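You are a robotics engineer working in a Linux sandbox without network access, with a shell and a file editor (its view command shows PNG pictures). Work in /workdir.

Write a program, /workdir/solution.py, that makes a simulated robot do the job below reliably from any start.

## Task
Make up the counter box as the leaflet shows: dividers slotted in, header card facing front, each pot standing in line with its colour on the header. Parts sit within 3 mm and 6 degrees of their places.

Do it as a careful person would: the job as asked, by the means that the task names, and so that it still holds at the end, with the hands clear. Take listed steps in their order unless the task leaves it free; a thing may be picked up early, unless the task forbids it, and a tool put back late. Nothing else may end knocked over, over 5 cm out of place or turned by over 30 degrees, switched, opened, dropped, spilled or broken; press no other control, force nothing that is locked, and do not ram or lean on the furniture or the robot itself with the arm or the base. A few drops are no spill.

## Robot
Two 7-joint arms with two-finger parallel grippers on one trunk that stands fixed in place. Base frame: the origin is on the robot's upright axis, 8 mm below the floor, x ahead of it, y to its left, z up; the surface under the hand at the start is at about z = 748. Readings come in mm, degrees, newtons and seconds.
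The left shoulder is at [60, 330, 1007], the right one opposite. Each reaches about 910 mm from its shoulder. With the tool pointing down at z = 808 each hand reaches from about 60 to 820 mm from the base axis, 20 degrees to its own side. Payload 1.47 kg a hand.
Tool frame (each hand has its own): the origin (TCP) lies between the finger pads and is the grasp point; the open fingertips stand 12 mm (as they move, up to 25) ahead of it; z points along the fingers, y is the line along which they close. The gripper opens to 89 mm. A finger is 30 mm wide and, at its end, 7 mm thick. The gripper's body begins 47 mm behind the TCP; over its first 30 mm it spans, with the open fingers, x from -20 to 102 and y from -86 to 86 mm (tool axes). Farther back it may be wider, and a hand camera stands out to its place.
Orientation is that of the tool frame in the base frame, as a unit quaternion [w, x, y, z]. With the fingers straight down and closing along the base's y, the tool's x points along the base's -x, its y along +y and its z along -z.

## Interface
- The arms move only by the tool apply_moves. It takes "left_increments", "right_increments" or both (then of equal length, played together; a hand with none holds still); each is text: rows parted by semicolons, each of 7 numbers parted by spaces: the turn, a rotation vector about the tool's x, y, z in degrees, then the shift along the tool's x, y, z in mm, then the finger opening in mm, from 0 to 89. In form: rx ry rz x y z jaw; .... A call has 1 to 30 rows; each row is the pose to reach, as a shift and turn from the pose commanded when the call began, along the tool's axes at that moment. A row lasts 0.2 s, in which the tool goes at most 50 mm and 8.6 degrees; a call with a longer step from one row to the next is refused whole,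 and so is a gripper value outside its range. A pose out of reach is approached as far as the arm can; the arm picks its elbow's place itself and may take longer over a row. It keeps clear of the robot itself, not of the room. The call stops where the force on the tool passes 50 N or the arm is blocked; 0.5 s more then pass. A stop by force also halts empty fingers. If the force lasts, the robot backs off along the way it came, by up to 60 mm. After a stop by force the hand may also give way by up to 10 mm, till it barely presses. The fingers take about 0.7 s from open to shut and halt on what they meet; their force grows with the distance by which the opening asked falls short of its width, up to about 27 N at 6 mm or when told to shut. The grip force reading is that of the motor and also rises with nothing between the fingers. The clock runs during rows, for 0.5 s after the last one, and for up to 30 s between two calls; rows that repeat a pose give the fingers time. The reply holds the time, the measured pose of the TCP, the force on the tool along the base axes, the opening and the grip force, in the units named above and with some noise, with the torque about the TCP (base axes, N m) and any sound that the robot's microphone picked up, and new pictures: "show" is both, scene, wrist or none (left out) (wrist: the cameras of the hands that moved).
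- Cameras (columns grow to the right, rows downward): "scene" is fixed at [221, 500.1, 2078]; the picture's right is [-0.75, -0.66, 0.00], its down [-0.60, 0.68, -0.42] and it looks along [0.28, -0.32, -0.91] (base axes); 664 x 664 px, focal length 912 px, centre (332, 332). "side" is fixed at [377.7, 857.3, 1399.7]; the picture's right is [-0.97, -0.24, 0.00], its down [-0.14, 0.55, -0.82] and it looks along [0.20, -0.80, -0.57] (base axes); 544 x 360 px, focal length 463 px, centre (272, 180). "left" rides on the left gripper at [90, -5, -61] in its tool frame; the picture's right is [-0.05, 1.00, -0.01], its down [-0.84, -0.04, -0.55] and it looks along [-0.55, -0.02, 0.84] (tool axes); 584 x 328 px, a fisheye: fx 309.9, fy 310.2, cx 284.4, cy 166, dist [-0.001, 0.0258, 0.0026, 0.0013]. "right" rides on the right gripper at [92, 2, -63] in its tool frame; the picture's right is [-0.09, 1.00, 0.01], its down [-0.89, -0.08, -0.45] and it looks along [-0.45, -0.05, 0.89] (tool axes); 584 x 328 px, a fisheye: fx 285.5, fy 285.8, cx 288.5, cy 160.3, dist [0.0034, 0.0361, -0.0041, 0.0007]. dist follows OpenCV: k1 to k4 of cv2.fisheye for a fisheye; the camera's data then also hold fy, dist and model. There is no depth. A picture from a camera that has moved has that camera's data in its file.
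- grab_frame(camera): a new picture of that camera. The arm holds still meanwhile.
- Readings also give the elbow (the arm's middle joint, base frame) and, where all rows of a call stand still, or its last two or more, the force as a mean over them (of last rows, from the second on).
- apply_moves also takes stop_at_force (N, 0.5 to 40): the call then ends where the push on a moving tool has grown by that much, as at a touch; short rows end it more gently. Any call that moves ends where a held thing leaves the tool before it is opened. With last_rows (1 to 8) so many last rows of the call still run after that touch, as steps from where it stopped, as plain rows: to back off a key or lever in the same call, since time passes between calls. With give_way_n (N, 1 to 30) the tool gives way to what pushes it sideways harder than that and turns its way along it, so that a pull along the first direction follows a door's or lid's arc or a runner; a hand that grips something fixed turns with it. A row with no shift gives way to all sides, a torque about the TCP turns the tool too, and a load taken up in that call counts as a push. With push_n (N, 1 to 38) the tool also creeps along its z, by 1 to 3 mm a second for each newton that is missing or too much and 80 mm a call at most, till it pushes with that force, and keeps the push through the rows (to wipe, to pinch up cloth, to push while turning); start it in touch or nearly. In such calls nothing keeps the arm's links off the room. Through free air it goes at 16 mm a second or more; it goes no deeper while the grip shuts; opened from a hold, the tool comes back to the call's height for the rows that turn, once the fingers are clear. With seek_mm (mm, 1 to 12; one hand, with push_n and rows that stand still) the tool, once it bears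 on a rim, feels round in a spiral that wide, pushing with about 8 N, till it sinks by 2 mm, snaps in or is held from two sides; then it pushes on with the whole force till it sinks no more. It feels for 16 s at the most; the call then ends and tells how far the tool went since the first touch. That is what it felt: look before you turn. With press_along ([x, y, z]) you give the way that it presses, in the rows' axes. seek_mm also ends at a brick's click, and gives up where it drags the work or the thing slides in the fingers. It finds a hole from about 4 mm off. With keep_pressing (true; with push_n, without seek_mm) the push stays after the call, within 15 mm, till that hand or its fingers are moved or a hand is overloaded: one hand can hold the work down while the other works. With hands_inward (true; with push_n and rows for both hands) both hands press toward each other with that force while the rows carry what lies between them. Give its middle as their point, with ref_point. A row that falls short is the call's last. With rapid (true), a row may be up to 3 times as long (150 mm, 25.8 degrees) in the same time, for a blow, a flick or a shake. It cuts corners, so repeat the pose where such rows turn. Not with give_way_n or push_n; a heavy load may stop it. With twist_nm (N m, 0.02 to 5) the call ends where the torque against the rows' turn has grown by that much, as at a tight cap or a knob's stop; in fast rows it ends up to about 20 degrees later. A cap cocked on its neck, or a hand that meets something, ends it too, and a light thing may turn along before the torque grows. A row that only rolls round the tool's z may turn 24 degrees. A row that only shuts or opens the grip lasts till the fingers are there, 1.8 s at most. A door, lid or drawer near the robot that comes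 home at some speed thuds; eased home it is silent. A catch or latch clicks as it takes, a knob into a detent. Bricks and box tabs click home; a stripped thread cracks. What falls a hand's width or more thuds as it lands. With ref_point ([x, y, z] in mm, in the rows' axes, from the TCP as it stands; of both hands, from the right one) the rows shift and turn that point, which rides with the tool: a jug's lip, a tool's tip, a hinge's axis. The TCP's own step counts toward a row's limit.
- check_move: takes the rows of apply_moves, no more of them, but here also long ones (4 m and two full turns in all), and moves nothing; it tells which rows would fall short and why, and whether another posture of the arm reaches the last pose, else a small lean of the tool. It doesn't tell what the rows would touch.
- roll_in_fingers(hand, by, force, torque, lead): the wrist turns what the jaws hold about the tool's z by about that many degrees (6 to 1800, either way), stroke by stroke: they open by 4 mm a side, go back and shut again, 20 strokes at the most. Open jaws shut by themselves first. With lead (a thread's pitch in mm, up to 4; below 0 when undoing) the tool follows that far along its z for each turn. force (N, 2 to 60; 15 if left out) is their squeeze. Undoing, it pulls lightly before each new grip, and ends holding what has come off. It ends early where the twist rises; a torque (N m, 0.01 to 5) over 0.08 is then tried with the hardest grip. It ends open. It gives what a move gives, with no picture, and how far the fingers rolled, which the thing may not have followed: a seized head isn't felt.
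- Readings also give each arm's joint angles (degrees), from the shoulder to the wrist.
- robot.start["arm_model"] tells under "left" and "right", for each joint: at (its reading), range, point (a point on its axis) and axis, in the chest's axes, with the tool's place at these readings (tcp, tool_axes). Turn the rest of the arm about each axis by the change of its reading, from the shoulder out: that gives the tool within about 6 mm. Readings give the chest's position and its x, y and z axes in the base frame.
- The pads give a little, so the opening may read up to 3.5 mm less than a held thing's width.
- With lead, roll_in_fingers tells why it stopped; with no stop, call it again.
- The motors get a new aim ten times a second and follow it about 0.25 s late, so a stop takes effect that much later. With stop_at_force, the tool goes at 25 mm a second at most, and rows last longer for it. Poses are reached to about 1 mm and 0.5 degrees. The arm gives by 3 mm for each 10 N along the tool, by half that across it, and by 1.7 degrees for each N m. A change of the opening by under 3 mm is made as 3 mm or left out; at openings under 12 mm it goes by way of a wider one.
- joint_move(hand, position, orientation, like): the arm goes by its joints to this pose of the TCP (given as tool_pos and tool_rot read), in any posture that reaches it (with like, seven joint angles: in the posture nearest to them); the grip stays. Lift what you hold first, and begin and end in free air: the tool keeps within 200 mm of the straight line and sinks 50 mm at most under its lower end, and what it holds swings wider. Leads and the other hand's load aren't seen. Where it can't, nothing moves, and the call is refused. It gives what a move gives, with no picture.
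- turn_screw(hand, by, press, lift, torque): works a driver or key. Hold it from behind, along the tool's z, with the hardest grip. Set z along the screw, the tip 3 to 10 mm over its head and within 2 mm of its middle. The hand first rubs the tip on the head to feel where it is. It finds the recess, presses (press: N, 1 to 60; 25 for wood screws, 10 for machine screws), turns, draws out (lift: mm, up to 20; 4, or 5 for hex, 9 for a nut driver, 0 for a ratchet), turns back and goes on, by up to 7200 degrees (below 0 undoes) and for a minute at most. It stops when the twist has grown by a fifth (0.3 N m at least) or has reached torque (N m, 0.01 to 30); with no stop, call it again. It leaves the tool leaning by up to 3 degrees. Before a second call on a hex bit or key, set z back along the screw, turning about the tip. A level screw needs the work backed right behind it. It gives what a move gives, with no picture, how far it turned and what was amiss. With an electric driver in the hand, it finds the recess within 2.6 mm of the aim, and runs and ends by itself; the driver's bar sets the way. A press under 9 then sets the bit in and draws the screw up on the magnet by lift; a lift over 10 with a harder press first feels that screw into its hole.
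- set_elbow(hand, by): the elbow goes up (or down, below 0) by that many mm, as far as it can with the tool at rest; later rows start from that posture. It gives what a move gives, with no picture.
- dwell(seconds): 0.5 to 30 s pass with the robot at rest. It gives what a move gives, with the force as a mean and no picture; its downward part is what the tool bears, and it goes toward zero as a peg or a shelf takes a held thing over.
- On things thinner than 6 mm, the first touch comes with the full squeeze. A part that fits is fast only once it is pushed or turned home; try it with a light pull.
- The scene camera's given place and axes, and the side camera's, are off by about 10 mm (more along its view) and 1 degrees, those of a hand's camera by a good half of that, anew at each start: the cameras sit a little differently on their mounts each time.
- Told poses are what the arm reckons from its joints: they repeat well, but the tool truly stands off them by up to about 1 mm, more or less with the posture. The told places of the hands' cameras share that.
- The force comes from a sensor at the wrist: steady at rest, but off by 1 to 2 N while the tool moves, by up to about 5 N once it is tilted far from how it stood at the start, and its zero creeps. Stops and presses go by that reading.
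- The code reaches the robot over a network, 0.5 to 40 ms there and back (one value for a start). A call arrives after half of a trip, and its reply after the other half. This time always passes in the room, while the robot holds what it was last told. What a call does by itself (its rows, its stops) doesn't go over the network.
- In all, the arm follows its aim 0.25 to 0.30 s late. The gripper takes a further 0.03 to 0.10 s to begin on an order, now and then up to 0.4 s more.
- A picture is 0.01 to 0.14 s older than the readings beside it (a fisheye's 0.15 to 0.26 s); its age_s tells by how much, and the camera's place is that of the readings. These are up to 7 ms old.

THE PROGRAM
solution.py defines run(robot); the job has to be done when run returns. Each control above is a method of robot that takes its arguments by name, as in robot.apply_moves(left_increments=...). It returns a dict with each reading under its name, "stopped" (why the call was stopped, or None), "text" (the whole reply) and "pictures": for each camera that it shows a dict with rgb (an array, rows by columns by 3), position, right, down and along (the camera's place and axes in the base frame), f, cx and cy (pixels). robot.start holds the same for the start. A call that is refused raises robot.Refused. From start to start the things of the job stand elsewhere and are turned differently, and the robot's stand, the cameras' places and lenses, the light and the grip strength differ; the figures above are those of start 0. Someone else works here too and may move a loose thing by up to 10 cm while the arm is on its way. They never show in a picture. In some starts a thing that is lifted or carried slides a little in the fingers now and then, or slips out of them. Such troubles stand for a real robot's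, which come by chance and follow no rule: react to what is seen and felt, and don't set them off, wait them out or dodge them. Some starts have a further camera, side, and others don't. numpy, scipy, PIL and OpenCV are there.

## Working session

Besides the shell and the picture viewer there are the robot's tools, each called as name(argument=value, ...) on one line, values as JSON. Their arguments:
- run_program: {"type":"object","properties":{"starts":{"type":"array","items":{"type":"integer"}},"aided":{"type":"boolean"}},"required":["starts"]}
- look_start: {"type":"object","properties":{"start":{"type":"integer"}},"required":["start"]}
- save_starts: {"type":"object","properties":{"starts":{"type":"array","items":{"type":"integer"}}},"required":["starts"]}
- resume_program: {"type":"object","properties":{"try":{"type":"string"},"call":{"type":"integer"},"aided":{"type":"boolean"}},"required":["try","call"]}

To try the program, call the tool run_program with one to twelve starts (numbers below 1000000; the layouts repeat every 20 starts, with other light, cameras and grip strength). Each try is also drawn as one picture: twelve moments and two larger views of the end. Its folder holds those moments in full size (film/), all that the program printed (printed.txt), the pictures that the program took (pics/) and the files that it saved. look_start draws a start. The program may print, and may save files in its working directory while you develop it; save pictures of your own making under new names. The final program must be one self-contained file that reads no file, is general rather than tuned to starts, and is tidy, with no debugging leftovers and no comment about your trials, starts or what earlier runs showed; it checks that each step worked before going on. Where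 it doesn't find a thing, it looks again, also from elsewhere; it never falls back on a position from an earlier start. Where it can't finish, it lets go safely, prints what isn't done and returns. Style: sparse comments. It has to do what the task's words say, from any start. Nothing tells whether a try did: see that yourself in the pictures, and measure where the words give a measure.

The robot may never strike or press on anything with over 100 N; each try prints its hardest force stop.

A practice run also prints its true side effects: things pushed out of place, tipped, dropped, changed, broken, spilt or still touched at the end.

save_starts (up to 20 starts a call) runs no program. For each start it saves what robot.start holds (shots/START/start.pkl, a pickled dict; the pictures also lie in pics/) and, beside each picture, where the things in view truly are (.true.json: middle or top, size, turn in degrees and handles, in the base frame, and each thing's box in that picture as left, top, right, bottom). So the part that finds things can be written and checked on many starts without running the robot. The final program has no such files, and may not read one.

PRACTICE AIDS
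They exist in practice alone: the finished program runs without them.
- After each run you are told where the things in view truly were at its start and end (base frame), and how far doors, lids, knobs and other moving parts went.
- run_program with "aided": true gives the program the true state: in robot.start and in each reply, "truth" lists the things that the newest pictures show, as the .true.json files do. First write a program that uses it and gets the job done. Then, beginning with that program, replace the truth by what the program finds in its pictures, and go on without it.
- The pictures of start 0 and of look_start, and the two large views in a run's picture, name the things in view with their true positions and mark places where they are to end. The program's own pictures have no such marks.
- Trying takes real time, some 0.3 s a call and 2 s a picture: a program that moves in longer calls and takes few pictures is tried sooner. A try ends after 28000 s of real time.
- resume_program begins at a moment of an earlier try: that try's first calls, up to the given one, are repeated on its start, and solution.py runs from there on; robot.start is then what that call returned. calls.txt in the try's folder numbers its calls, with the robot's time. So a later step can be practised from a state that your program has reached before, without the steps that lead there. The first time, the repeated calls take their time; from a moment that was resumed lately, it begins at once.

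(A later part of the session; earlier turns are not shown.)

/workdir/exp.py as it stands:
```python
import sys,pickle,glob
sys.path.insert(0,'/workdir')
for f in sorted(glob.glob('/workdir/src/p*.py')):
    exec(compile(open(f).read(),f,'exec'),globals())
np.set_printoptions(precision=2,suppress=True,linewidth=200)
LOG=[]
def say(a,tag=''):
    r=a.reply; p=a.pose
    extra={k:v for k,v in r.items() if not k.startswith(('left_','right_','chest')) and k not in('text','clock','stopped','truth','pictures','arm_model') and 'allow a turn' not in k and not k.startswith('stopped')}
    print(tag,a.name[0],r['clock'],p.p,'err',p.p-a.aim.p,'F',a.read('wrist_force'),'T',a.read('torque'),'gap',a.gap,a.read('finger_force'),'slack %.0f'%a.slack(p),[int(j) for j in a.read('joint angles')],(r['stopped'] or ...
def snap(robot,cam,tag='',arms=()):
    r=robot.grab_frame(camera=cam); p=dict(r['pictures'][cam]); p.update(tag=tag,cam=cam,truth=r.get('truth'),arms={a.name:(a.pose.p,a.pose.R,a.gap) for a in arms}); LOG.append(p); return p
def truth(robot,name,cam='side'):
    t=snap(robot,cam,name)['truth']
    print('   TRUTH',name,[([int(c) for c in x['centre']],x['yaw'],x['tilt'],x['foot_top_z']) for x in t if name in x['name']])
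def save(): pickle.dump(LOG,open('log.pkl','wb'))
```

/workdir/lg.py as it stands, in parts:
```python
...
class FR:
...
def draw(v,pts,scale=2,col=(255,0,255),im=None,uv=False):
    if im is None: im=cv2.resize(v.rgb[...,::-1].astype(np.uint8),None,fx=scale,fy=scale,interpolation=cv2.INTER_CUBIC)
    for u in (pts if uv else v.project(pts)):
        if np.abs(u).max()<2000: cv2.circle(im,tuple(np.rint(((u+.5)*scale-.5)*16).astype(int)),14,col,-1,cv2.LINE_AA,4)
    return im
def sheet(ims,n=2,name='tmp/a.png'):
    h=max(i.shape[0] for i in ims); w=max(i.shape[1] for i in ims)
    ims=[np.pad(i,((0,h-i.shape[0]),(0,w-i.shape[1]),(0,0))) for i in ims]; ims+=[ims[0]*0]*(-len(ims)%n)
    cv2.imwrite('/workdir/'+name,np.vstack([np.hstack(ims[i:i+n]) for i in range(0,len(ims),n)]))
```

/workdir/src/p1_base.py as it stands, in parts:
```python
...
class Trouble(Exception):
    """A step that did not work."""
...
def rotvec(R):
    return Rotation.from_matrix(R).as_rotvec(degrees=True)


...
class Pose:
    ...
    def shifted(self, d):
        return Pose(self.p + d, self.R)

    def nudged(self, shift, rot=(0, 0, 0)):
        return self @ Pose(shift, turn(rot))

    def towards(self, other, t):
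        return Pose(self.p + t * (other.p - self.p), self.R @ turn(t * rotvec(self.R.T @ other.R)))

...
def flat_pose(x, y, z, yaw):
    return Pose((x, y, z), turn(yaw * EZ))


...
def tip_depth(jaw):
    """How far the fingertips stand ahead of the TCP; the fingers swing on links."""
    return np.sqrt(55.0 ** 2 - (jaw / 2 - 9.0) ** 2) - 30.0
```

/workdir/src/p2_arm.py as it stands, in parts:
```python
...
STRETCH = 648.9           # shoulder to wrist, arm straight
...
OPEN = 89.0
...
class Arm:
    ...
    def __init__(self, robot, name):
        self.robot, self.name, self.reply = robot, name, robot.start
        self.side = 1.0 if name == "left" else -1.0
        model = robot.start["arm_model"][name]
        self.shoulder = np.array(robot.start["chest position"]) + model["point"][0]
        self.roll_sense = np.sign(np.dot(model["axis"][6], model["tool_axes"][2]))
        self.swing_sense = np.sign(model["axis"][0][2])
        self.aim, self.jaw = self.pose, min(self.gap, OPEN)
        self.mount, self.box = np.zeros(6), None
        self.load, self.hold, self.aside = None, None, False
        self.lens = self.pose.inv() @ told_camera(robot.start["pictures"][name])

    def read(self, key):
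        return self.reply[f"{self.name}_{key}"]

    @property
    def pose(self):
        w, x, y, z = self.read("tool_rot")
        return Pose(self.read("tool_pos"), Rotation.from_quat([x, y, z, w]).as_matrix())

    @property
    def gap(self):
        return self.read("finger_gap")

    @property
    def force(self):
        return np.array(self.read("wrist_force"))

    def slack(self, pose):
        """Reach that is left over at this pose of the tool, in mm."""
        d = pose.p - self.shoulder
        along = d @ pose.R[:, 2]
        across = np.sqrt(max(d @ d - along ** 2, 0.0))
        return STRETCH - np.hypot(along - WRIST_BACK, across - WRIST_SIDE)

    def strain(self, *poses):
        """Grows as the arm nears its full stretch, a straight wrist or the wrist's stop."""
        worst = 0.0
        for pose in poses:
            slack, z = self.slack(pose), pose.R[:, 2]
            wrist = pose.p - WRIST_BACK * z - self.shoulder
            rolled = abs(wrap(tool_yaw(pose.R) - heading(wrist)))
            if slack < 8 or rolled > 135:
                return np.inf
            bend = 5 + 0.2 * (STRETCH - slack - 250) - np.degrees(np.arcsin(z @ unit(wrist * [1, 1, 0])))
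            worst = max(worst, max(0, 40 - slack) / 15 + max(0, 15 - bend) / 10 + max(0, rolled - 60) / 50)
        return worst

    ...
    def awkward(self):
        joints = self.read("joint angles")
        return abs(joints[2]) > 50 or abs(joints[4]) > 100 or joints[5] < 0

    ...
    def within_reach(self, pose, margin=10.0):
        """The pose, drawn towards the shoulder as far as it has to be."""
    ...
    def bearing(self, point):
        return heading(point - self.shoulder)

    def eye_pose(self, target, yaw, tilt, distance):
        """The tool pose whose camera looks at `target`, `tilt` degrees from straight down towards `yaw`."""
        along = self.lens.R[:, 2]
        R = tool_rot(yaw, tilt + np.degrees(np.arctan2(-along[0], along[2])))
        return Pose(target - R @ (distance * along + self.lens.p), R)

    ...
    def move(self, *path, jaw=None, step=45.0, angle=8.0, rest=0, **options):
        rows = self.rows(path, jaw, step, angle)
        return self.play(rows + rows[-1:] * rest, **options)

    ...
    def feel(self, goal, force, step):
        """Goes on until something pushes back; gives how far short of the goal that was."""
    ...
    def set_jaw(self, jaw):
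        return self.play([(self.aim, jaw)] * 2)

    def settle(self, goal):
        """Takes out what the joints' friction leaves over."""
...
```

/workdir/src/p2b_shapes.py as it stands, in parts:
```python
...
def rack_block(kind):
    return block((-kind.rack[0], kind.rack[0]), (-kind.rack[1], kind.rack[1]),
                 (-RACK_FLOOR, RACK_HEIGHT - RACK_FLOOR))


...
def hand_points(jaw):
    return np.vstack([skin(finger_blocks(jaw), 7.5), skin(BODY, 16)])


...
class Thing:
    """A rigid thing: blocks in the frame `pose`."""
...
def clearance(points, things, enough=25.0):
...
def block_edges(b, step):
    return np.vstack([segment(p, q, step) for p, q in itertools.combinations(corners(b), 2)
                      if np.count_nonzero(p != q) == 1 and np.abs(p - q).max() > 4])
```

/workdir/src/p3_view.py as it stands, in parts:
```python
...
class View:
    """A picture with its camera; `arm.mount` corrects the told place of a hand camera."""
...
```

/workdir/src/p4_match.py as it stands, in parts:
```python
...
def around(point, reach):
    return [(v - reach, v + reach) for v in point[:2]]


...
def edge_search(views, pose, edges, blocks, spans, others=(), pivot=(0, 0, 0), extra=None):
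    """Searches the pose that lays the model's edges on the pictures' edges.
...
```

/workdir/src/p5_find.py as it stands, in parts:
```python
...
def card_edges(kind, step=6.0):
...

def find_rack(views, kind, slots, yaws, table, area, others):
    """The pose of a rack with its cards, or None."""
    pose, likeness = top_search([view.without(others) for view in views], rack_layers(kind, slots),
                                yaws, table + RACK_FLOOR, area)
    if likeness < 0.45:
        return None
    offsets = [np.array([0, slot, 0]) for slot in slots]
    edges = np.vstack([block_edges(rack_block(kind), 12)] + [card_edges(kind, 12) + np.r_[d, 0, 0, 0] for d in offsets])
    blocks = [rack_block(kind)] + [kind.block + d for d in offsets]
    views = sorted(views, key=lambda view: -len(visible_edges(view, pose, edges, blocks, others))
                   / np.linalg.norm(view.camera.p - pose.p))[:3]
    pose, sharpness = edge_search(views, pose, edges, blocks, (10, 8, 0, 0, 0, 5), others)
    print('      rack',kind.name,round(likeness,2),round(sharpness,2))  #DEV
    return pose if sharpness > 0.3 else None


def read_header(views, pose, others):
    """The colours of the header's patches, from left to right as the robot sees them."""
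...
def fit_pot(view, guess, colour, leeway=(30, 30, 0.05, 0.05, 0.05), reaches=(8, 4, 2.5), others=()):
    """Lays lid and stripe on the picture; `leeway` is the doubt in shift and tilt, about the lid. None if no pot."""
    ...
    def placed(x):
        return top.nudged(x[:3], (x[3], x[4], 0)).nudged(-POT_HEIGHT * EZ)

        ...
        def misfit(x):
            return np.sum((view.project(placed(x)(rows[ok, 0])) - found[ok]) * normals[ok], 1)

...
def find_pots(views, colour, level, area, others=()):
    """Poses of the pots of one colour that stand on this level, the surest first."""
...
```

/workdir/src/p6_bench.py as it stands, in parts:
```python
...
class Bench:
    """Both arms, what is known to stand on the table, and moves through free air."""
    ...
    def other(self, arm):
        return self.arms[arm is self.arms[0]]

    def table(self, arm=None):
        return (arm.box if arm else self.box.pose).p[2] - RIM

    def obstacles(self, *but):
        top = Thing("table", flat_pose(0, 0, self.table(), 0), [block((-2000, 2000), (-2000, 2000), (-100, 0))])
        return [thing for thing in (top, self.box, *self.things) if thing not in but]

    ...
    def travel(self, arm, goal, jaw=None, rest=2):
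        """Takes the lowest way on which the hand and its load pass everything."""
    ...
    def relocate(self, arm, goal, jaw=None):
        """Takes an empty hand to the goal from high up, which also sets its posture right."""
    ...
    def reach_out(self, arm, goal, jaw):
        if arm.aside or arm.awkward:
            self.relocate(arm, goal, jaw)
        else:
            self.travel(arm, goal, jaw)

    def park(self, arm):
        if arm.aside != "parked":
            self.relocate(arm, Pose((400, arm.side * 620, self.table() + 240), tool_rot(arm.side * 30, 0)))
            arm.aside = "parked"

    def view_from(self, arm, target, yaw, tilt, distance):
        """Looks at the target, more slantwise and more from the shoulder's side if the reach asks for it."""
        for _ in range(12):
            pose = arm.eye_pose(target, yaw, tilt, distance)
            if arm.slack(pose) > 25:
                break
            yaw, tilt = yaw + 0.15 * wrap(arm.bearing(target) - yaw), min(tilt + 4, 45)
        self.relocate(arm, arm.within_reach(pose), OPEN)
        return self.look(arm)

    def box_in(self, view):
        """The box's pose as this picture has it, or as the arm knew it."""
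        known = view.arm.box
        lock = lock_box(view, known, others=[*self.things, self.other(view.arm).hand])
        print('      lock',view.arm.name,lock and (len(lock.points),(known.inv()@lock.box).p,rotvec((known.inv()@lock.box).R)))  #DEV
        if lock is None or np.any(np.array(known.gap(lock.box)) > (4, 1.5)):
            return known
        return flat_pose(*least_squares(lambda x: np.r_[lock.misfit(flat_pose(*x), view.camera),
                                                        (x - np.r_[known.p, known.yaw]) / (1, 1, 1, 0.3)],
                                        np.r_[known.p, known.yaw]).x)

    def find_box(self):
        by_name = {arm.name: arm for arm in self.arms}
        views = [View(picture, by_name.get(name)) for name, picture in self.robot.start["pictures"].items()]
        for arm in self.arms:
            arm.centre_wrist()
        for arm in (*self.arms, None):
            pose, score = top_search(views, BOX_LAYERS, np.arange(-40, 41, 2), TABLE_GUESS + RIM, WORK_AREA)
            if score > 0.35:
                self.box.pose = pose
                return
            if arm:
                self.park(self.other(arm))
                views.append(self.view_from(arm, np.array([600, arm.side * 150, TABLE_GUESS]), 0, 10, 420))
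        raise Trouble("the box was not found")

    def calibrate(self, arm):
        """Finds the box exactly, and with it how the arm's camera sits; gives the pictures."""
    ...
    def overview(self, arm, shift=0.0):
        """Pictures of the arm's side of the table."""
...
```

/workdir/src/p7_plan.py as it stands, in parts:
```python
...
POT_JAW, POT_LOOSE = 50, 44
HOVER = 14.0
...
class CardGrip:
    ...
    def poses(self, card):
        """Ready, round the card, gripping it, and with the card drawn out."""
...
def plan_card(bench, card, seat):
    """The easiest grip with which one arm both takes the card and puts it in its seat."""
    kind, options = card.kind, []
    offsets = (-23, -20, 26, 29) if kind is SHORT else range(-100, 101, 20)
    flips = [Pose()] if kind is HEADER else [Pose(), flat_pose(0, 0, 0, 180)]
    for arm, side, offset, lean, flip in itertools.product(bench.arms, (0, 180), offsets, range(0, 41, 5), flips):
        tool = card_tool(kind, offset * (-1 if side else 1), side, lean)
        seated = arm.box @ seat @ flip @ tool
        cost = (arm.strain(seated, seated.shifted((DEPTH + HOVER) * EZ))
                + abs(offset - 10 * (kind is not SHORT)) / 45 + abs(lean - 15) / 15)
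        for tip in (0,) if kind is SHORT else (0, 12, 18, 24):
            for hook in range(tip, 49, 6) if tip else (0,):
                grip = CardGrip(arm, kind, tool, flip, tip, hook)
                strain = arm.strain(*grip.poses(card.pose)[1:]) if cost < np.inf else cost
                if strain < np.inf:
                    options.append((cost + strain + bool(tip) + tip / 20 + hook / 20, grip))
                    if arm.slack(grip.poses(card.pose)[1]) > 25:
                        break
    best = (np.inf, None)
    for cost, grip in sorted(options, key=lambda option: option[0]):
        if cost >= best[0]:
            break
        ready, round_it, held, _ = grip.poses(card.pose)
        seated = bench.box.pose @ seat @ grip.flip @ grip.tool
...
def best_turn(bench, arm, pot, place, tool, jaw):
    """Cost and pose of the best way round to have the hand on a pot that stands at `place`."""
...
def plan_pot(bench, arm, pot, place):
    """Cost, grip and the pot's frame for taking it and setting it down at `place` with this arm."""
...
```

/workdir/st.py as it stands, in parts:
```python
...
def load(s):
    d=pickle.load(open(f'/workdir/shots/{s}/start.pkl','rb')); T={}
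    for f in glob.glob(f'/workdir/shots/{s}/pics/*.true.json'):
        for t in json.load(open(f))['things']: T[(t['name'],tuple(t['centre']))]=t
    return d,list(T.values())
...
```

```bash
cd /workdir && python - <<'EOF'
s=open('src/p2_arm.py').read()
s=s.replace("bend = 5 + 0.2 * (STRETCH - slack - 250) - np","bend = 35 + 0.1 * max(0, 300 - slack) - np")
open('src/p2_arm.py','w').write(s)
s=open('src/p7_plan.py').read()
s=s.replace("offsets = (-23, -20, 26, 29) if kind is SHORT","offsets = (-23, -20) if kind is SHORT")
s=s.replace("bool(tip) + tip / 20","2 * bool(tip) + tip / 20")
open('src/p7_plan.py','w').write(s)
s=open('src/p6_bench.py').read()
a=s.index("        return flat_pose(*least_squares(lambda x: np.r_[lock.misfit(flat"); b=s.index("    def find_box")
s=s[:a]+'''        x = least_squares(lambda x: np.r_[lock.misfit(known.nudged(x[:3], x[3:]), view.camera), x[:3], x[3:] / 0.2],
                          np.zeros(6)).x
        return known.nudged(x[:3], x[3:])

'''+s[b:]
open('src/p6_bench.py','w').write(s)
EOF
cat > src/p8_cards.py <<'EOF'


# ---------------------------------------------------------------- dividers and header

class Cards:
    """The cards of one kind: finds them in their rack and slots them into the box."""

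    def __init__(self, bench, kind):
        self.bench, self.kind = bench, kind
        self.rack = Thing("rack", None, [rack_block(kind)])
        self.waiting = {slot: Thing(kind.name, None, [kind.block], kind) for slot in kind.slots}
        self.fresh = False

    @property
    def parts(self):
        return [self.rack, *self.waiting.values()]

    def others(self):
        return [thing for thing in (self.bench.box, *self.bench.things) if thing not in self.parts]

    def stand(self, pose):
        if self.rack.pose is None:
            self.bench.things += self.parts
        self.rack.pose = pose
        for slot, card in self.waiting.items():
            card.pose = pose.nudged(slot * EY)

    def find(self, views):
        """Searches the whole table, or round the place where the rack last stood."""
        last = self.rack.pose
        if last:
            yaws, area = last.yaw + np.arange(-45, 46, 3), around(last.p, 130)
        else:
            yaws, area = np.arange(30, 151, 3) if self.kind is HEADER else np.arange(0, 180, 3), self.bench.area
        pose = find_rack(views, self.kind, list(self.waiting), yaws, self.bench.table(), area, self.others())
        if pose:
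            self.stand(pose)
        return pose is not None

    def sight(self, arm):
        """A fresh look at the rack from some way off, and from elsewhere if need be."""
        target, views = self.rack.pose(self.kind.height / 2 * EZ), []
        for turned, distance in ((0, 300), (-30, 360), (30, 360)):
            views.append(self.bench.view_from(arm, target, 0.4 * arm.bearing(target) + turned, 28, distance))
            if self.find(views):
                return
        raise Trouble(f"the {self.kind.name} was not found in its rack")

    def next_card(self):
        return min(self.waiting.items(), key=lambda item: np.linalg.norm(item[1].pose.p - self.bench.box.pose.p))

    def take(self, seat):
        bench, (slot, card) = self.bench, self.next_card()
        arm = plan_card(bench, card, seat).arm
        if not self.fresh:
            bench.park(bench.other(arm))
            self.sight(arm)
        self.fresh = False
        grip = plan_card(bench, card, seat)
        arm = grip.arm
        if not bench.other(arm).aside:
            bench.park(bench.other(arm))
        bench.reach_out(arm, grip.poses(card.pose)[0], grip.jaw)
        view = bench.look(arm)
        edges, blocks = rack_model(self.kind, self.waiting)
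        level = self.rack.pose.shifted((bench.table(arm) + RACK_FLOOR - self.rack.pose.p[2]) * EZ)
        pose, sharpness = edge_search([view], level, edges, blocks, (7, 6, 0, 0, 0, 3), self.others())
        print('      hover',round(sharpness,2),(level.inv()@pose).p,round((level.inv()@pose).yaw,1))  #DEV
        if sharpness < 0.3:
            raise Trouble(f"the {self.kind.name} is not where it was")
        self.stand(pose)
        ready, round_it, held, drawn = grip.poses(card.pose)
        arm.move(ready.towards(round_it, 0.4))
        if arm.feel(round_it, 6, 5) > 3:
            arm.move(ready)
            raise Trouble(f"the fingers met something at the {self.kind.name}")
        if grip.tip:
            arm.move(held, step=5, angle=2.5, rest=1)
        arm.set_jaw(0)
        say(arm,'   shut')  #DEV
        if not 1 < arm.gap < 5:
            arm.set_jaw(grip.jaw)
            arm.move(drawn)
            raise Trouble(f"the fingers missed the {self.kind.name}")
        arm.load, arm.hold = self.waiting.pop(slot), grip.tool.inv()
        arm.move(drawn, step=5)
        say(arm,'   drawn')  #DEV
        self.fresh = True
        return grip

    def post(self, helper, hand):
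        """Puts the idle hand where its camera sees the box and the card above it."""
        bench, target = self.bench, self.bench.box.pose(20 * EZ)
        for distance, tilt, yaw in itertools.product((310, 350, 400), (45, 36), (55, 45, 68)):
            pose = helper.eye_pose(target, bench.box.pose.yaw - helper.side * yaw, tilt, distance)
            points = pose(hand_points(OPEN))
            if helper.slack(pose) > 15 and clearance(points, bench.obstacles()) > 20 and clearance(points, [hand], 70) > 60:
                if helper.aim.gap(pose)[0] > 3:
                    bench.relocate(helper, pose, OPEN)
                helper.aside = "watching"
                return
        raise Trouble("the idle hand has no place to watch from")

    def measure(self, arm, card, guess, box, spans, pivot):
        """The card's pose in the frame of `arm`, from the other hand's camera; None if it is not seen."""
        view = self.bench.look(self.bench.other(arm))
        across = self.bench.box_in(view) @ box.inv()
        others = [Thing(thing.name, across @ thing.pose, thing.blocks)
                  for thing in (self.bench.box, arm.hand, *self.bench.things) if thing is not card]
        edges = card_edges(self.kind, 4)
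        for scale in (1, 2.5):
            pose, sharpness = edge_search([view], across @ guess, edges, card.blocks, scale * np.array(spans), others, pivot)
            d=guess.inv()@across.inv()@pose; print('      measure',round(sharpness,2),d.p,rotvec(d.R))  #DEV
            if sharpness > 0.25:
                return across.inv() @ pose
        return None

    def slot_in(self, arm, seat):
        bench, card, box = self.bench, arm.load, arm.box
        for along, across in ((0, 0), (0, 0), (0, 1.2), (0, -1.2), (1.5, 0), (-1.5, 0), (0, 2.4), (0, -2.4)):
            def tool(height):
                return (box @ seat).nudged((along, across, height)) @ arm.hold.inv()

            bench.travel(arm, tool(DEPTH + HOVER))
            self.post(bench.other(arm), arm.hand)
            card.pose = arm.pose @ arm.hold
            box = bench.box_in(bench.look(arm))
            pinch = arm.hold.inv()(tip_depth(3) * EZ)
            pose = self.measure(arm, card, card.pose, box, (10, 0, 8, 0, 6, 0), pinch)
            if pose:
                arm.hold = arm.pose.inv() @ pose
            arm.move(tool(DEPTH + 5), step=5, angle=2)
            arm.settle(tool(DEPTH + 5))
            short = (arm.feel(tool(DEPTH - 8), 5, 2) or arm.feel(tool(5), 9, 5) or arm.feel(tool(-4), 9, 2))
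            height = (box.inv() @ arm.pose @ arm.hold).p[2] + DEPTH
            say(arm,f'   inserted {short:.1f} {height:.1f}')  #DEV
            if height < 2.5:
                break
            arm.move(tool(DEPTH + HOVER), step=10)
        else:
            raise Trouble(f"the {self.kind.name} would not go into its slot")
        arm.set_jaw(14)
        card.pose, arm.load = box @ seat, None
        arm.move(arm.within_reach(arm.aim.shifted(60 * EZ)), step=15, rest=2)
        self.measure(arm, card, card.pose, box, (0, 0, 6, 0, 3, 0), (0, 0, 0))

    def fit(self, seat):
        grip = self.take(seat)
        self.slot_in(grip.arm, seat @ grip.flip)
EOF
cat > src/p9_pots.py <<'EOF'


# ---------------------------------------------------------------- pots

class Pots:
    """Finds the pots and stands each in a cell of its colour."""

    def __init__(self, bench):
        self.bench = bench
        self.loose, self.placed = [], {}
        self.order = None

    def missing(self, colour):
        return 2 - sum(pot.kind == colour for pot in (*self.loose, *self.placed.values()))

    def find(self, views):
        bench = self.bench
        for colour in HUES:
            if self.missing(colour):
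                for pose in find_pots(views, colour, bench.table(), bench.area, bench.things):
                    if self.missing(colour) and clearance(pose([10 * EZ, 35 * EZ]), bench.obstacles()) > 8:
                        self.loose.append(Thing(f"{colour} pot", pose, POT, colour))
                        bench.things.append(self.loose[-1])

    def cell(self, key):
        column, row = key
        return np.array([row * ROW, (2 - column) * PITCH, -DEPTH])

    def free_cell(self, pot):
        return next(key for key in ((self.order.index(pot.kind), row) for row in (1, -1)) if key not in self.placed)

    def choose(self):
        """The pot that is easiest to deal with, and the arm for it."""
        bench, options = self.bench, []
        for arm, pot in itertools.product(bench.arms, self.loose):
            cost, tool, pose = plan_pot(bench, arm, pot, bench.box.pose(self.cell(self.free_cell(pot))))
            options.append((cost + 1.5 * bool(arm.aside), arm, pot, tool, pose))
        cost, *choice = min(options, key=lambda option: option[0])
        if cost == np.inf:
            raise Trouble("no hand can get at the pots that are left")
        print('  pot',choice[0].name,choice[1].name,round(cost,1),round(choice[2].inv().R[0,2],2),round(choice[3].yaw))  #DEV
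        return choice

    def take(self, arm, pot, tool, pose):
        bench = self.bench
        pose = pose.shifted((bench.table(arm) - pose.p[2]) * EZ)
        bench.reach_out(arm, (pose @ tool).shifted(35 * EZ), POT_JAW)
        seen = fit_pot(bench.look(arm), pose, pot.kind, reaches=(16, 6, 2.5))
        print('      hover',seen and seen.p-pose.p)  #DEV
        if seen is None:
            raise Trouble(f"the {pot.name} is not where it was")
        pot.pose = Pose(seen.p, pose.R)
        self.grasp(arm, pot, tool)

    def grasp(self, arm, pot, tool):
        above = (pot.pose @ tool).shifted(20 * EZ)
        arm.move(above, step=15)
        if arm.feel(pot.pose @ tool, 6, 5) > 3:
            arm.move(above)
            raise Trouble(f"the fingers met something at the {pot.name}")
        arm.set_jaw(0)
        if not 33 < arm.gap < 41:
            arm.set_jaw(POT_JAW)
            arm.move(above)
            raise Trouble(f"the fingers missed the {pot.name}")
        arm.load, arm.hold = pot, tool.inv()

    def put(self, arm, key):
        bench, pot = self.bench, arm.load
        _, cell = best_turn(bench, arm, pot, arm.box(self.cell(key)), arm.hold.inv(), POT_LOOSE)
        if cell is None:
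            raise Trouble(f"the hand cannot get at the cell for the {pot.name}")
        bench.travel(arm, cell.shifted((POT_HEIGHT + 10) * EZ) @ arm.hold.inv())
        view = bench.look(arm)
        pot.pose = arm.pose @ arm.hold
        seen = fit_pot(view, pot.pose, pot.kind, (8, 1, 6, 0.5, 6), (16, 6, 3))
        if seen: d=pot.pose.inv()@seen; print('      in hand',d.p,rotvec(d.R))  #DEV
        else: print('      in hand: not seen')  #DEV
        cell = Pose(bench.box_in(view)(self.cell(key)), cell.R)
        self.lower(arm, cell, DEPTH + 4)
        self.loose.remove(pot)
        self.placed[key] = pot
        view = bench.look(arm)
        box = bench.box_in(view)
        seen = fit_pot(view, Pose(box(self.cell(key)), cell.R), pot.kind, reaches=(12, 5, 2.5))
        print('      placed',seen and box.inv()(seen.p)-self.cell(key))  #DEV

    def lower(self, arm, place, start):
        def tool(height):
            return place.shifted(height * EZ) @ arm.hold.inv()

        arm.move(tool(start), step=10)
        arm.settle(tool(start))
        short = arm.feel(tool(4), 5, 5) or arm.feel(tool(-4), 4, 1.5)
        say(arm,f'   lowered {(arm.pose@arm.hold).p[2]-place.p[2]:.1f}')  #DEV
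        arm.set_jaw(POT_LOOSE)
        arm.load.pose, arm.load = place, None
        arm.move(arm.within_reach(arm.aim.shifted(45 * EZ)), step=15, rest=2)

    def fill(self):
        while self.loose:
            arm, pot, tool, pose = self.choose()
            self.bench.park(self.bench.other(arm))
            self.take(arm, pot, tool, pose)
            self.put(arm, self.free_cell(pot))
EOF
cat > src/pz_main.py <<'EOF'


# ---------------------------------------------------------------- the job

class Job:
    def __init__(self, robot):
        self.bench = Bench(robot)
        self.header, self.short, self.long = (Cards(self.bench, kind) for kind in (HEADER, SHORT, LONG))
        self.pots = Pots(self.bench)

    def survey(self):
        bench, views = self.bench, []
        bench.find_box()
        for arm in bench.arms:
            views += bench.calibrate(arm) + bench.overview(arm)
        for shift in (90, -90, None):
            found = [cards.rack.pose or cards.find(views) for cards in (self.header, self.short, self.long)]
            self.pots.find(views)
            if all(found) and len(self.pots.loose) == 10:
                self.pots.order = read_header(views, self.header.rack.pose, self.header.others())
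                return
            if shift:
                views += [view for arm in bench.arms for view in bench.overview(arm, shift)]
        raise Trouble("not all parts were found")

    def run(self):
        self.survey()
        self.long.fit(flat_pose(0, 0, -DEPTH, 90))
        for y in LONG.notches[::-1]:
            self.short.fit(flat_pose(0, y, -DEPTH, 0))
        self.pots.fill()
        self.header.fit(flat_pose(CHANNEL, 0, -DEPTH, 90))
        for arm in self.bench.arms:
            self.bench.park(arm)


def run(robot):
    Job(robot).run()
EOF
python - <<'EOF'
s=open('/workdir/src/p5_find.py').read()
a=s.index("    offsets = [np.array([0, slot, 0])"); b=s.index("    views = sorted(views, key=lambda view: -len(visible")
s=s[:a]+"    edges, blocks = rack_model(kind, slots)\n"+s[b:]
s=s.replace('''def find_rack(''','''def rack_model(kind, slots):
    edges = [block_edges(rack_block(kind), 12)] + [card_edges(kind, 12) + slot * np.eye(6)[1] for slot in slots]
    return np.vstack(edges), [rack_block(kind)] + [kind.block + slot * EY for slot in slots]


def find_rack(''')
open('/workdir/src/p5_find.py','w').write(s)
s=open('/workdir/src/p6_bench.py').read()
s=s.replace('''    def obstacles(self''','''    @property
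    def area(self):
        x, y, _ = self.box.pose.p
        return (x - 280, x + 380), (y - 500, y + 500)

    def obstacles(self''')
open('/workdir/src/p6_bench.py','w').write(s)
EOF
cat > devrun.py <<'EOF'
import sys,traceback,contextlib,zlib
sys.path.insert(0,'/workdir')
import exp
from exp import *
def say(a,tag=''):
    r=a.reply; print(tag,a.name[0],'t',r['clock'],'F',a.read('wrist_force'),'gap',a.gap,'slack %.0f'%a.slack(a.pose),[int(j) for j in a.read('joint angles')],(r['stopped'] or '')[:70])
exp.say=say
class Spy:
    """counts calls, reports stops and sounds"""
    def __init__(s,robot): s._r=robot; s.n=0; s.start=robot.start; s.Refused=robot.Refused; s.truth=None
    def __getattr__(s,k):
        f=getattr(s._r,k)
        def g(**kw):
            s.n+=1; r=f(**kw); s.truth=r.get('truth') or s.truth
            st=r.get('stopped') or ''
            odd={k:v for k,v in r.items() if not k.startswith(('left_','right_','chest','stopped')) and k not in('text','clock','truth','pictures','arm_model') and 'allow a turn' not in k}
            if (st and 'as much as was asked' not in st) or odd: print('   ## call',s.n,k,r.get('clock'),st[:160],str(odd)[:240])
            return r
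        return g
def look(self,arm):
    r=self.robot.grab_frame(camera=arm.name); p=dict(r['pictures'][arm.name]); fr=sys._getframe(1)
    tag=fr.f_code.co_name; tag=fr.f_back.f_code.co_name if tag=='view_from' else tag
    q=dict(p); q['rgb']=cv2.imencode('.png',p['rgb'])[1]
    q.update(tag=tag,cam=arm.name,call=self.robot.n,truth=r.get('truth'),arms={a.name:(a.pose.p,a.pose.R,a.gap) for a in self.arms},mount=arm.mount.copy(),box=arm.box and (arm.box.p,arm.box.R),
      things=[(t.name,t.pose.p,t.pose.R) for t in self.things],hold={a.name:(a.hold.p,a.hold.R) for a in self.arms if a.load},joints=arm.read('joint angles'))
    print('   pic',len(LOG),tag,arm.name[0],'call',self.robot.n,[int(j) for j in q['joints']]); LOG.append(q)
    return View(p,arm)
Bench.look=look
def dev(robot,main):
    with open('out.txt','w',buffering=1) as f:
      with contextlib.redirect_stdout(f):
        try: main(Spy(robot)); end='END ok'
        except BaseException as e: traceback.print_exc(file=f); end='END '+repr(e)[:200]
        print(end)
    print(end)
    LOG.append(dict(tag='meta',cam='',start=dict(robot.start))); save()
EOF
cat > solution.py <<'EOF'
import sys
sys.path.insert(0,'/workdir')
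import devrun
def run(robot): devrun.dev(robot,devrun.exp.run)
EOF
python -c "import solution"
```

```text
(no output)
```

run_program(starts=[0], aided=true)

```text
start 0: the program ran to its end; ended at 298 s after 215 calls; force stops 0; side effects: none; picture: runs/009_start0/film.png
truly, at the start (base frame, mm): long divider middle [744.0, 78.0, 773.0], turned 95.0 degrees; short divider middle [727.0, -124.0, 773.0], turned -180.0 degrees; short divider middle [727.0, -160.0, 773.0], turned -180.0 degrees; short divider middle [727.0, -196.0, 773.0], turned -180.0 degrees; short divider middle [727.0, -232.0, 773.0], turned 180.0 degrees; header card middle [815.0, 257.0, 817.0], turned -106.0 degrees; red bolt pot middle [672.0, 351.0, 777.0], turned -114.0 degrees; red bolt pot middle [629.0, -125.0, 777.0], turned -72.0 degrees; gold bolt pot middle [464.0, -139.0, 777.0], turned -39.0 degrees; gold bolt pot middle [503.0, 254.0, 777.0], turned 1.0 degrees; green bolt pot middle [587.0, 354.0, 777.0], turned 60.0 degrees; green bolt pot middle [679.0, 426.0, 777.0], turned 136.0 degrees; blue bolt pot middle [623.0, -215.0, 777.0], turned 116.0 degrees; blue bolt pot middle [651.0, 275.0, 777.0], turned 168.0 degrees; purple bolt pot middle [731.0, 248.0, 777.0], turned -164.0 degrees; purple bolt pot middle [550.0, -220.0, 777.0], turned -108.0 degrees
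truly, at the end (base frame, mm): long divider middle [612.0, 84.0, 774.0], turned 86.0 degrees; short divider middle [619.0, 164.0, 774.0], turned 176.0 degrees; short divider middle [615.0, 111.0, 774.0], turned 176.0 degrees; short divider middle [611.0, 58.0, 774.0], turned 176.0 degrees; short divider middle [607.0, 5.0, 774.0], turned 176.0 degrees; header card middle [815.0, 257.0, 817.0], turned -106.0 degrees; red bolt pot middle [672.0, 351.0, 777.0], turned -114.0 degrees; red bolt pot middle [629.0, -125.0, 777.0], turned -72.0 degrees; gold bolt pot middle [464.0, -139.0, 777.0], turned -39.0 degrees; gold bolt pot middle [503.0, 254.0, 777.0], turned 1.0 degrees; green bolt pot middle [587.0, 354.0, 777.0], turned 60.0 degrees; green bolt pot middle [679.0, 426.0, 777.0], turned 136.0 degrees; blue bolt pot middle [634.0, 29.0, 784.0], turned 115.0 degrees; blue bolt pot middle [651.0, 275.0, 777.0], turned 168.0 degrees; purple bolt pot middle [731.0, 248.0, 777.0], turned -164.0 degrees; purple bolt pot middle [550.0, -220.0, 777.0], turned -108.0 degrees
END Trouble('the gold pot is not where it was')
```

```bash
cd /workdir && cat runs/009_start0/out.txt | cut -c1-220 | sed 's/  */ /g'
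```

```text
 ## call 7 grab_frame None {'taken': ''}
 pic 0 calibrate l call 7 [29, 0, -4, 132, -32, 12, 40]
 ## call 10 grab_frame None {'taken': ''}
 pic 1 calibrate l call 10 [-31, 11, 43, 124, 54, 35, -101]
 ## call 14 grab_frame None {'taken': ''}
 pic 2 calibrate l call 14 [12, 18, 14, 107, -11, 40, 18]
 ## call 18 grab_frame None {'taken': ''}
 pic 3 calibrate l call 18 [74, 27, -36, 103, -34, 52, 103]
 ## call 22 grab_frame None {'taken': ''}
 pic 4 calibrate l call 22 [-73, -28, 103, 156, -1, -37, 33]
calibrated left 5 [611.83 84.86 798.03] -4.19 [ 3.16 -2.05 3.29 -0.18 -0.1 -0.09]
 ## call 26 grab_frame None {'taken': ''}
 pic 5 overview l call 26 [68, 13, -52, 129, 23, -9, -6]
 ## call 29 grab_frame None {'taken': ''}
 pic 6 overview l call 29 [0, 0, -4, 127, 12, 8, -13]
 ## call 32 grab_frame None {'taken': ''}
 pic 7 overview l call 32 [1, -29, 0, 147, -2, 28, 3]
 ## call 37 grab_frame None {'taken': ''}
 pic 8 calibrate r call 37 [10, 12, 30, 113, -31, 28, 40]
 ## call 40 grab_frame None {'taken': ''}
 pic 9 calibrate r call 40 [74, 42, -31, 77, -17, 61, 92]
 ## call 44 grab_frame None {'taken': ''}
 pic 10 calibrate r call 44 [37, 37, 0, 73, -2, 60, 15]
 ## call 48 grab_frame None {'taken': ''}
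 pic 11 calibrate r call 48 [2, 26, 27, 103, 31, 33, -76]
 ## call 52 grab_frame None {'taken': ''}
 pic 12 calibrate r call 52 [74, 20, -21, 132, 48, -24, -19]
calibrated right 5 [611.75 84.38 796.94] -4.3 [ 3.26 5.45 -1.17 0.02 0.25 -0.03]
 ## call 56 grab_frame None {'taken': ''}
 pic 13 overview r call 56 [30, 8, -11, 120, -50, 8, 58]
 ## call 59 grab_frame None {'taken': ''}
 pic 14 overview r call 59 [35, -11, -29, 134, -19, 19, 18]
 ## call 62 grab_frame None {'taken': ''}
 pic 15 overview r call 62 [24, -28, 0, 142, -10, 40, 21]
 rack header card 0.9 0.61
 rack short divider 0.94 0.55
 rack long divider 0.98 0.51
 plan long divider left 4.3 off -20.0 lean -15.0 tip 0 0 [13, 16, 16, 15]
 ## call 67 grab_frame None {'taken': ''}
 pic 16 sight l call 67 [92, 43, -74, 136, -16, -30, 57]
 rack long divider 0.98 0.51
 plan long divider left 4.2 off -20.0 lean -15.0 tip 0 0 [12, 16, 16, 14]
 ## call 71 grab_frame None {'taken': ''}
 pic 17 take l call 71 [11, 62, 12, 45, 3, 67, -68]
 hover 0.53 [ 0.88 -0.13 0. ] 0.2
 shut l t 112.6 F [-0.2, 0.1, 0.2] gap 2.9 slack 16 [11, 64, 12, 48, 3, 62, -69] 
 drawn l t 114.2 F [-0.1, -0.1, -0.3] gap 2.9 slack 14 [11, 62, 12, 47, 3, 64, -68] 
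 ## call 79 grab_frame None {'taken': ''}
 pic 18 slot_in l call 79 [5, 31, 18, 96, 6, 49, -77]
 lock left (78, array([-0.19, 0.29, -0.35]), array([0.09, 0.04, 0. ]))
 ## call 80 grab_frame None {'taken': ''}
 pic 19 measure r call 80 [121, -69, -94, 155, 10, -41, -79]
 lock right (90, array([-0.34, -0.34, 1.3 ]), array([-0.17, 0.39, 0.05]))
 measure 0.46 [-0.1 0. -1.06] [ 0. -0.18 -0. ]
 inserted 0.0 -0.5 l t 130.9 F [-1.9, 0.5, 6.4] gap 2.9 slack 134 [5, 36, 18, 98, 5, 42, -78] 
 ## call 91 grab_frame None {'taken': ''}
 pic 20 measure r call 91 [121, -69, -94, 155, 10, -41, -79]
 lock right (88, array([-0.1 , -0.35, 1.01]), array([0.01, 0.11, 0.28]))
 measure 0.4 [ 0. 0. -0.88] [-0. 0.67 0. ]
 plan short divider right 1.6 off -23.0 lean 15.0 tip 0 0 [111, 114, 114, 113]
 ## call 98 grab_frame None {'taken': ''}
 pic 21 sight r call 98 [60, 10, -40, 148, 16, -30, 0]
 rack short divider 0.98 0.57
 plan short divider right 1.6 off -23.0 lean 15.0 tip 0 0 [111, 114, 114, 113]
 ## call 102 grab_frame None {'taken': ''}
 pic 22 take r call 102 [25, 36, -7, 90, 0, 39, 20]
 hover 0.52 [-0.12 -0. 0. ] 0.2
 shut r t 154.1 F [0.0, 0.2, 0.3] gap 2.9 slack 113 [24, 40, -7, 91, 0, 33, 20] 
 drawn r t 155.6 F [0.0, -0.1, 0.0] gap 2.9 slack 112 [25, 38, -7, 91, 0, 36, 20] 
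 ## call 110 grab_frame None {'taken': ''}
 pic 23 slot_in r call 110 [51, 51, -8, 62, -6, 57, 53]
 lock right (109, array([-0.15, -0.64, -0.51]), array([-0.1 , 0.02, 0.2 ]))
 ## call 111 grab_frame None {'taken': ''}
 pic 24 measure l call 111 [-70, 10, 44, 127, 70, 82, -134]
 lock left (31, array([0.47, 1.1 , 0.54]), array([ 0.02, -0.02, 0.38]))
 measure 0.49 [-0.4 -0. 0.39] [-0. 0.64 -0. ]
 inserted 0.0 2.3 r t 175.1 F [-3.2, -3.0, 7.9] gap 3.2 slack 43 [51, 55, -8, 64, -6, 50, 55] 
 ## call 123 grab_frame None {'taken': ''}
 pic 25 measure l call 123 [-70, 10, 44, 127, 70, 82, -134]
 lock left (34, array([0.28, 1.4 , 1.54]), array([-0.29, -0.06, 0.05]))
 measure 0.52 [-0. -0. -0.5] [0. 0. 0.]
 plan short divider right 1.3 off -23.0 lean 15.0 tip 0 0 [122, 125, 125, 124]
 plan short divider right 1.3 off -23.0 lean 15.0 tip 0 0 [122, 125, 125, 124]
 ## call 125 grab_frame None {'taken': ''}
 pic 26 take r call 125 [20, 34, -6, 95, -1, 36, 17]
 hover 0.5 [-0.38 0.25 0. ] -0.0
 shut r t 185.5 F [0.0, -0.3, 0.0] gap 2.9 slack 127 [20, 38, -5, 95, -1, 31, 17] 
 drawn r t 187.1 F [0.2, 0.1, 0.0] gap 2.9 slack 126 [20, 36, -6, 95, -1, 33, 17] 
 ## call 133 grab_frame None {'taken': ''}
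 pic 27 slot_in r call 133 [47, 41, -6, 79, -9, 49, 52]
 lock right (125, array([ 0.2 , -0.43, -0.44]), array([-0.05, -0.05, -0.02]))
 ## call 134 grab_frame None {'taken': ''}
 pic 28 measure l call 134 [35, -8, -54, 148, 89, 67, -142]
 lock left (60, array([0.37, 1.02, 0.14]), array([-0.06, -0.15, 0.14]))
 measure 0.39 [-0. -0. 1.84] [0. 1.54 0. ]
 inserted 6.3 2.2 r t 209.1 F [-0.1, -0.2, 0.2] gap 2.9 slack 85 [48, 45, -7, 82, -10, 41, 55] stopped in row 4 (right hand): the force on the tool changed by as muc
 ## call 148 grab_frame None {'taken': ''}
 pic 29 measure l call 148 [35, -8, -54, 148, 89, 67, -142]
 lock left (67, array([0.45, 0.58, 0.07]), array([ 0.04, -0.23, 0.15]))
 measure 0.51 [-0. -0. -2.] [-0. 2.89 0. ]
 plan short divider right 1.3 off -23.0 lean 15.0 tip 0 0 [131, 135, 135, 133]
 plan short divider right 1.3 off -23.0 lean 15.0 tip 0 0 [131, 135, 135, 133]
 ## call 150 grab_frame None {'taken': ''}
 pic 30 take r call 150 [16, 32, -4, 97, -1, 35, 14]
 hover 0.54 [ 0.38 -0.38 0. ] -0.1
 shut r t 219.2 F [-0.2, -0.4, -0.1] gap 2.9 slack 135 [16, 37, -4, 98, -1, 29, 14] 
 drawn r t 220.7 F [-0.1, -0.1, -0.2] gap 2.9 slack 134 [16, 34, -4, 98, -1, 32, 14] 
 ## call 158 grab_frame None {'taken': ''}
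 pic 31 slot_in r call 158 [43, 33, -4, 92, -11, 43, 51]
 lock right (124, array([ 0.22, -0.82, -0.45]), array([-0.03, -0.03, -0.05]))
 ## call 159 grab_frame None {'taken': ''}
 pic 32 measure l call 159 [0, 1, -14, 146, 97, 71, -147]
 lock left (76, array([ 0.22, 0.07, -0.1 ]), array([-0.03, -0.22, -0.02]))
 measure 0.52 [-1.67 0. -0.76] [0. 0.64 0. ]
 inserted 0.0 0.3 r t 236.5 F [-2.4, -2.0, 6.3] gap 2.9 slack 120 [43, 38, -5, 93, -12, 37, 53] 
 ## call 170 grab_frame None {'taken': ''}
 pic 33 measure l call 170 [0, 1, -14, 146, 97, 71, -147]
 lock left (86, array([ 0.39, 0.36, -0.04]), array([ 0.08, -0.3 , 0.09]))
 measure 0.48 [-0.02 0. -1.5 ] [-0. 1.39 0. ]
 plan short divider right 1.3 off -23.0 lean 15.0 tip 0 0 [138, 141, 141, 140]
 plan short divider right 1.3 off -23.0 lean 15.0 tip 0 0 [138, 141, 141, 140]
 ## call 172 grab_frame None {'taken': ''}
 pic 34 take r call 172 [11, 31, -2, 99, -1, 34, 11]
 hover 0.54 [-0.13 1.13 0. ] 0.0
 shut r t 246.6 F [-0.1, -0.2, 0.3] gap 2.9 slack 141 [11, 35, -2, 100, -2, 29, 11] 
 drawn r t 248.1 F [0.0, -0.1, 0.0] gap 2.9 slack 141 [11, 33, -2, 100, -2, 32, 11] 
 ## call 178 grab_frame None {'taken': ''}
 pic 35 slot_in r call 178 [37, 27, -2, 102, -13, 39, 49]
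 lock right (125, array([ 0.46, -1.05, -0.53]), array([ 0.02, -0.01, -0.07]))
 ## call 179 grab_frame None {'taken': ''}
 pic 36 measure l call 179 [0, 1, -14, 146, 97, 71, -147]
 lock left (86, array([ 0.49, 0.17, -0.25]), array([ 0.04, -0.26, 0.05]))
 measure 0.56 [ 0.2 -0. -1.47] [-0. -0.18 0. ]
 inserted 0.0 -0.4 r t 260.7 F [-2.4, -1.6, 6.2] gap 2.9 slack 156 [38, 32, -3, 103, -14, 32, 51] 
 ## call 190 grab_frame None {'taken': ''}
 pic 37 measure l call 190 [0, 1, -14, 146, 97, 71, -147]
 lock left (109, array([ 0.41, 0.31, -0.03]), array([ 0.09, -0.26, 0.07]))
 measure 0.46 [ 0. -0. -0.13] [-0. -0.32 -0. ]
 pot right blue pot 0.8 0.17 -4
 ## call 195 grab_frame None {'taken': ''}
 pic 38 take r call 195 [15, 20, -3, 112, -3, 37, 18]
 hover [ 1.06 1.01 -0.01]
 ## call 200 grab_frame None {'taken': ''}
 pic 39 put r call 200 [33, 38, 0, 77, -8, 56, 42]
 in hand [-9.84 -0.75 4.6 ] [-0.03 17.31 -0. ]
 lock right (103, array([ 0.55, -0.82, -0.34]), array([-0.08, 0.06, -0.04]))
 lowered 0.8 r t 292.2 F [-0.2, -0.3, 0.4] gap 37.3 slack 82 [33, 42, 0, 81, -8, 48, 43] stopped in row 4 (right hand): the force on the tool changed by as muc
 ## call 213 grab_frame None {'taken': ''}
 pic 40 put r call 213 [33, 39, 0, 78, -8, 53, 42]
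 lock right (107, array([ 0.52, -0.8 , -0.16]), array([-0.04, 0.06, -0.03]))
 placed [-0.45 -0.41 -0. ]
 pot right gold pot 1.7 0.34 -4
 ## call 215 grab_frame None {'taken': ''}
 pic 41 take r call 215 [33, -3, -6, 146, -29, 22, 57]
 hover None
Traceback (most recent call last):
 File "/workdir/devrun.py", line 32, in dev
 try: main(Spy(robot)); end='END ok'
 ~~~~^^^^^^^^^^^^
 File "/workdir/src/pz_main.py", line 38, in run
 Job(robot).run()
 ~~~~~~~~~~~~~~^^
 File "/workdir/src/pz_main.py", line 31, in run
 self.pots.fill()
 ~~~~~~~~~~~~~~^^
 File "/workdir/src/p9_pots.py", line 104, in fill
 self.take(arm, pot, tool, pose)
 ~~~~~~~~~^^^^^^^^^^^^^^^^^^^^^^
 File "/workdir/src/p9_pots.py", line 51, in take
 raise Trouble(f"the {pot.name} is not where it was")
exp.Trouble: the gold pot is not where it was
END Trouble('the gold pot is not where it was')
```

```bash
cd /workdir && python - <<'EOF'
s=open('devrun.py').read()
s=s.replace("not in('text','clock',","not in('taken','text','clock',")
open('devrun.py','w').write(s)
s=open('lg.py').read()
s+='''
KINDS={k.name:k for k in(LONG,SHORT,HEADER)}
class Log:
    def __init__(s,run):
        s.L=pickle.load(open(glob.glob(f'/workdir/runs/{run}*/log.pkl')[0],'rb')); s.start=s.L[-1]['start']
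    def __len__(s): return len(s.L)-1
    def bench(s,i):
        p=dict(s.L[i]); p['rgb']=cv2.imdecode(p['rgb'],1); b=Bench(FR(s.start))
        for a in b.arms:
            pp,R,g=p['arms'][a.name]; q=Rotation.from_matrix(R).as_quat()
            a.reply={f'{a.name}_tool_pos':pp,f'{a.name}_tool_rot':[q[3],*q[:3]],f'{a.name}_finger_gap':g}
            if a.name in p['hold']: a.hold=Pose(*p['hold'][a.name])
            later=[q for q in s.L[i:-1] if q['cam']==a.name and q['box']] or [q for q in s.L[:-1] if q['cam']==a.name and q['box']]
            if later: a.mount=later[0]['mount']; a.box=b.box.pose=Pose(*later[0]['box'])
            if a.name==p['cam']: arm=a
        for n,pp,R in p['things']:
            if n in KINDS: b.things.append(Thing(n,Pose(pp,R),[KINDS[n].block],KINDS[n]))
            elif 'pot' in n: b.things.append(Thing(n,Pose(pp,R),POT,n.split()[0]))
        v=View(p,arm); v.tag=p['tag']; v.truth=p['truth']
        return b,v
    def view(s,i): return s.bench(i)[1]
    def img(s,i,scale=1.5):
        v=s.view(i); im=draw(v,np.zeros((0,3)),scale); cv2.putText(im,f'{i} {v.tag} {v.arm.name}',(3,14),0,.5,(0,255,255)); return im
if __name__=='__main__':
    L=Log(sys.argv[1]); ids=[int(i) for i in sys.argv[2:]]; sheet([L.img(i,1.4 if len(ids)<7 else 1) for i in ids],2 if len(ids)<7 else 3)
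'''
open('lg.py','w').write(s)
EOF
python lg.py 009 19 24 28 29 39 41
```

```text
(no output)
```

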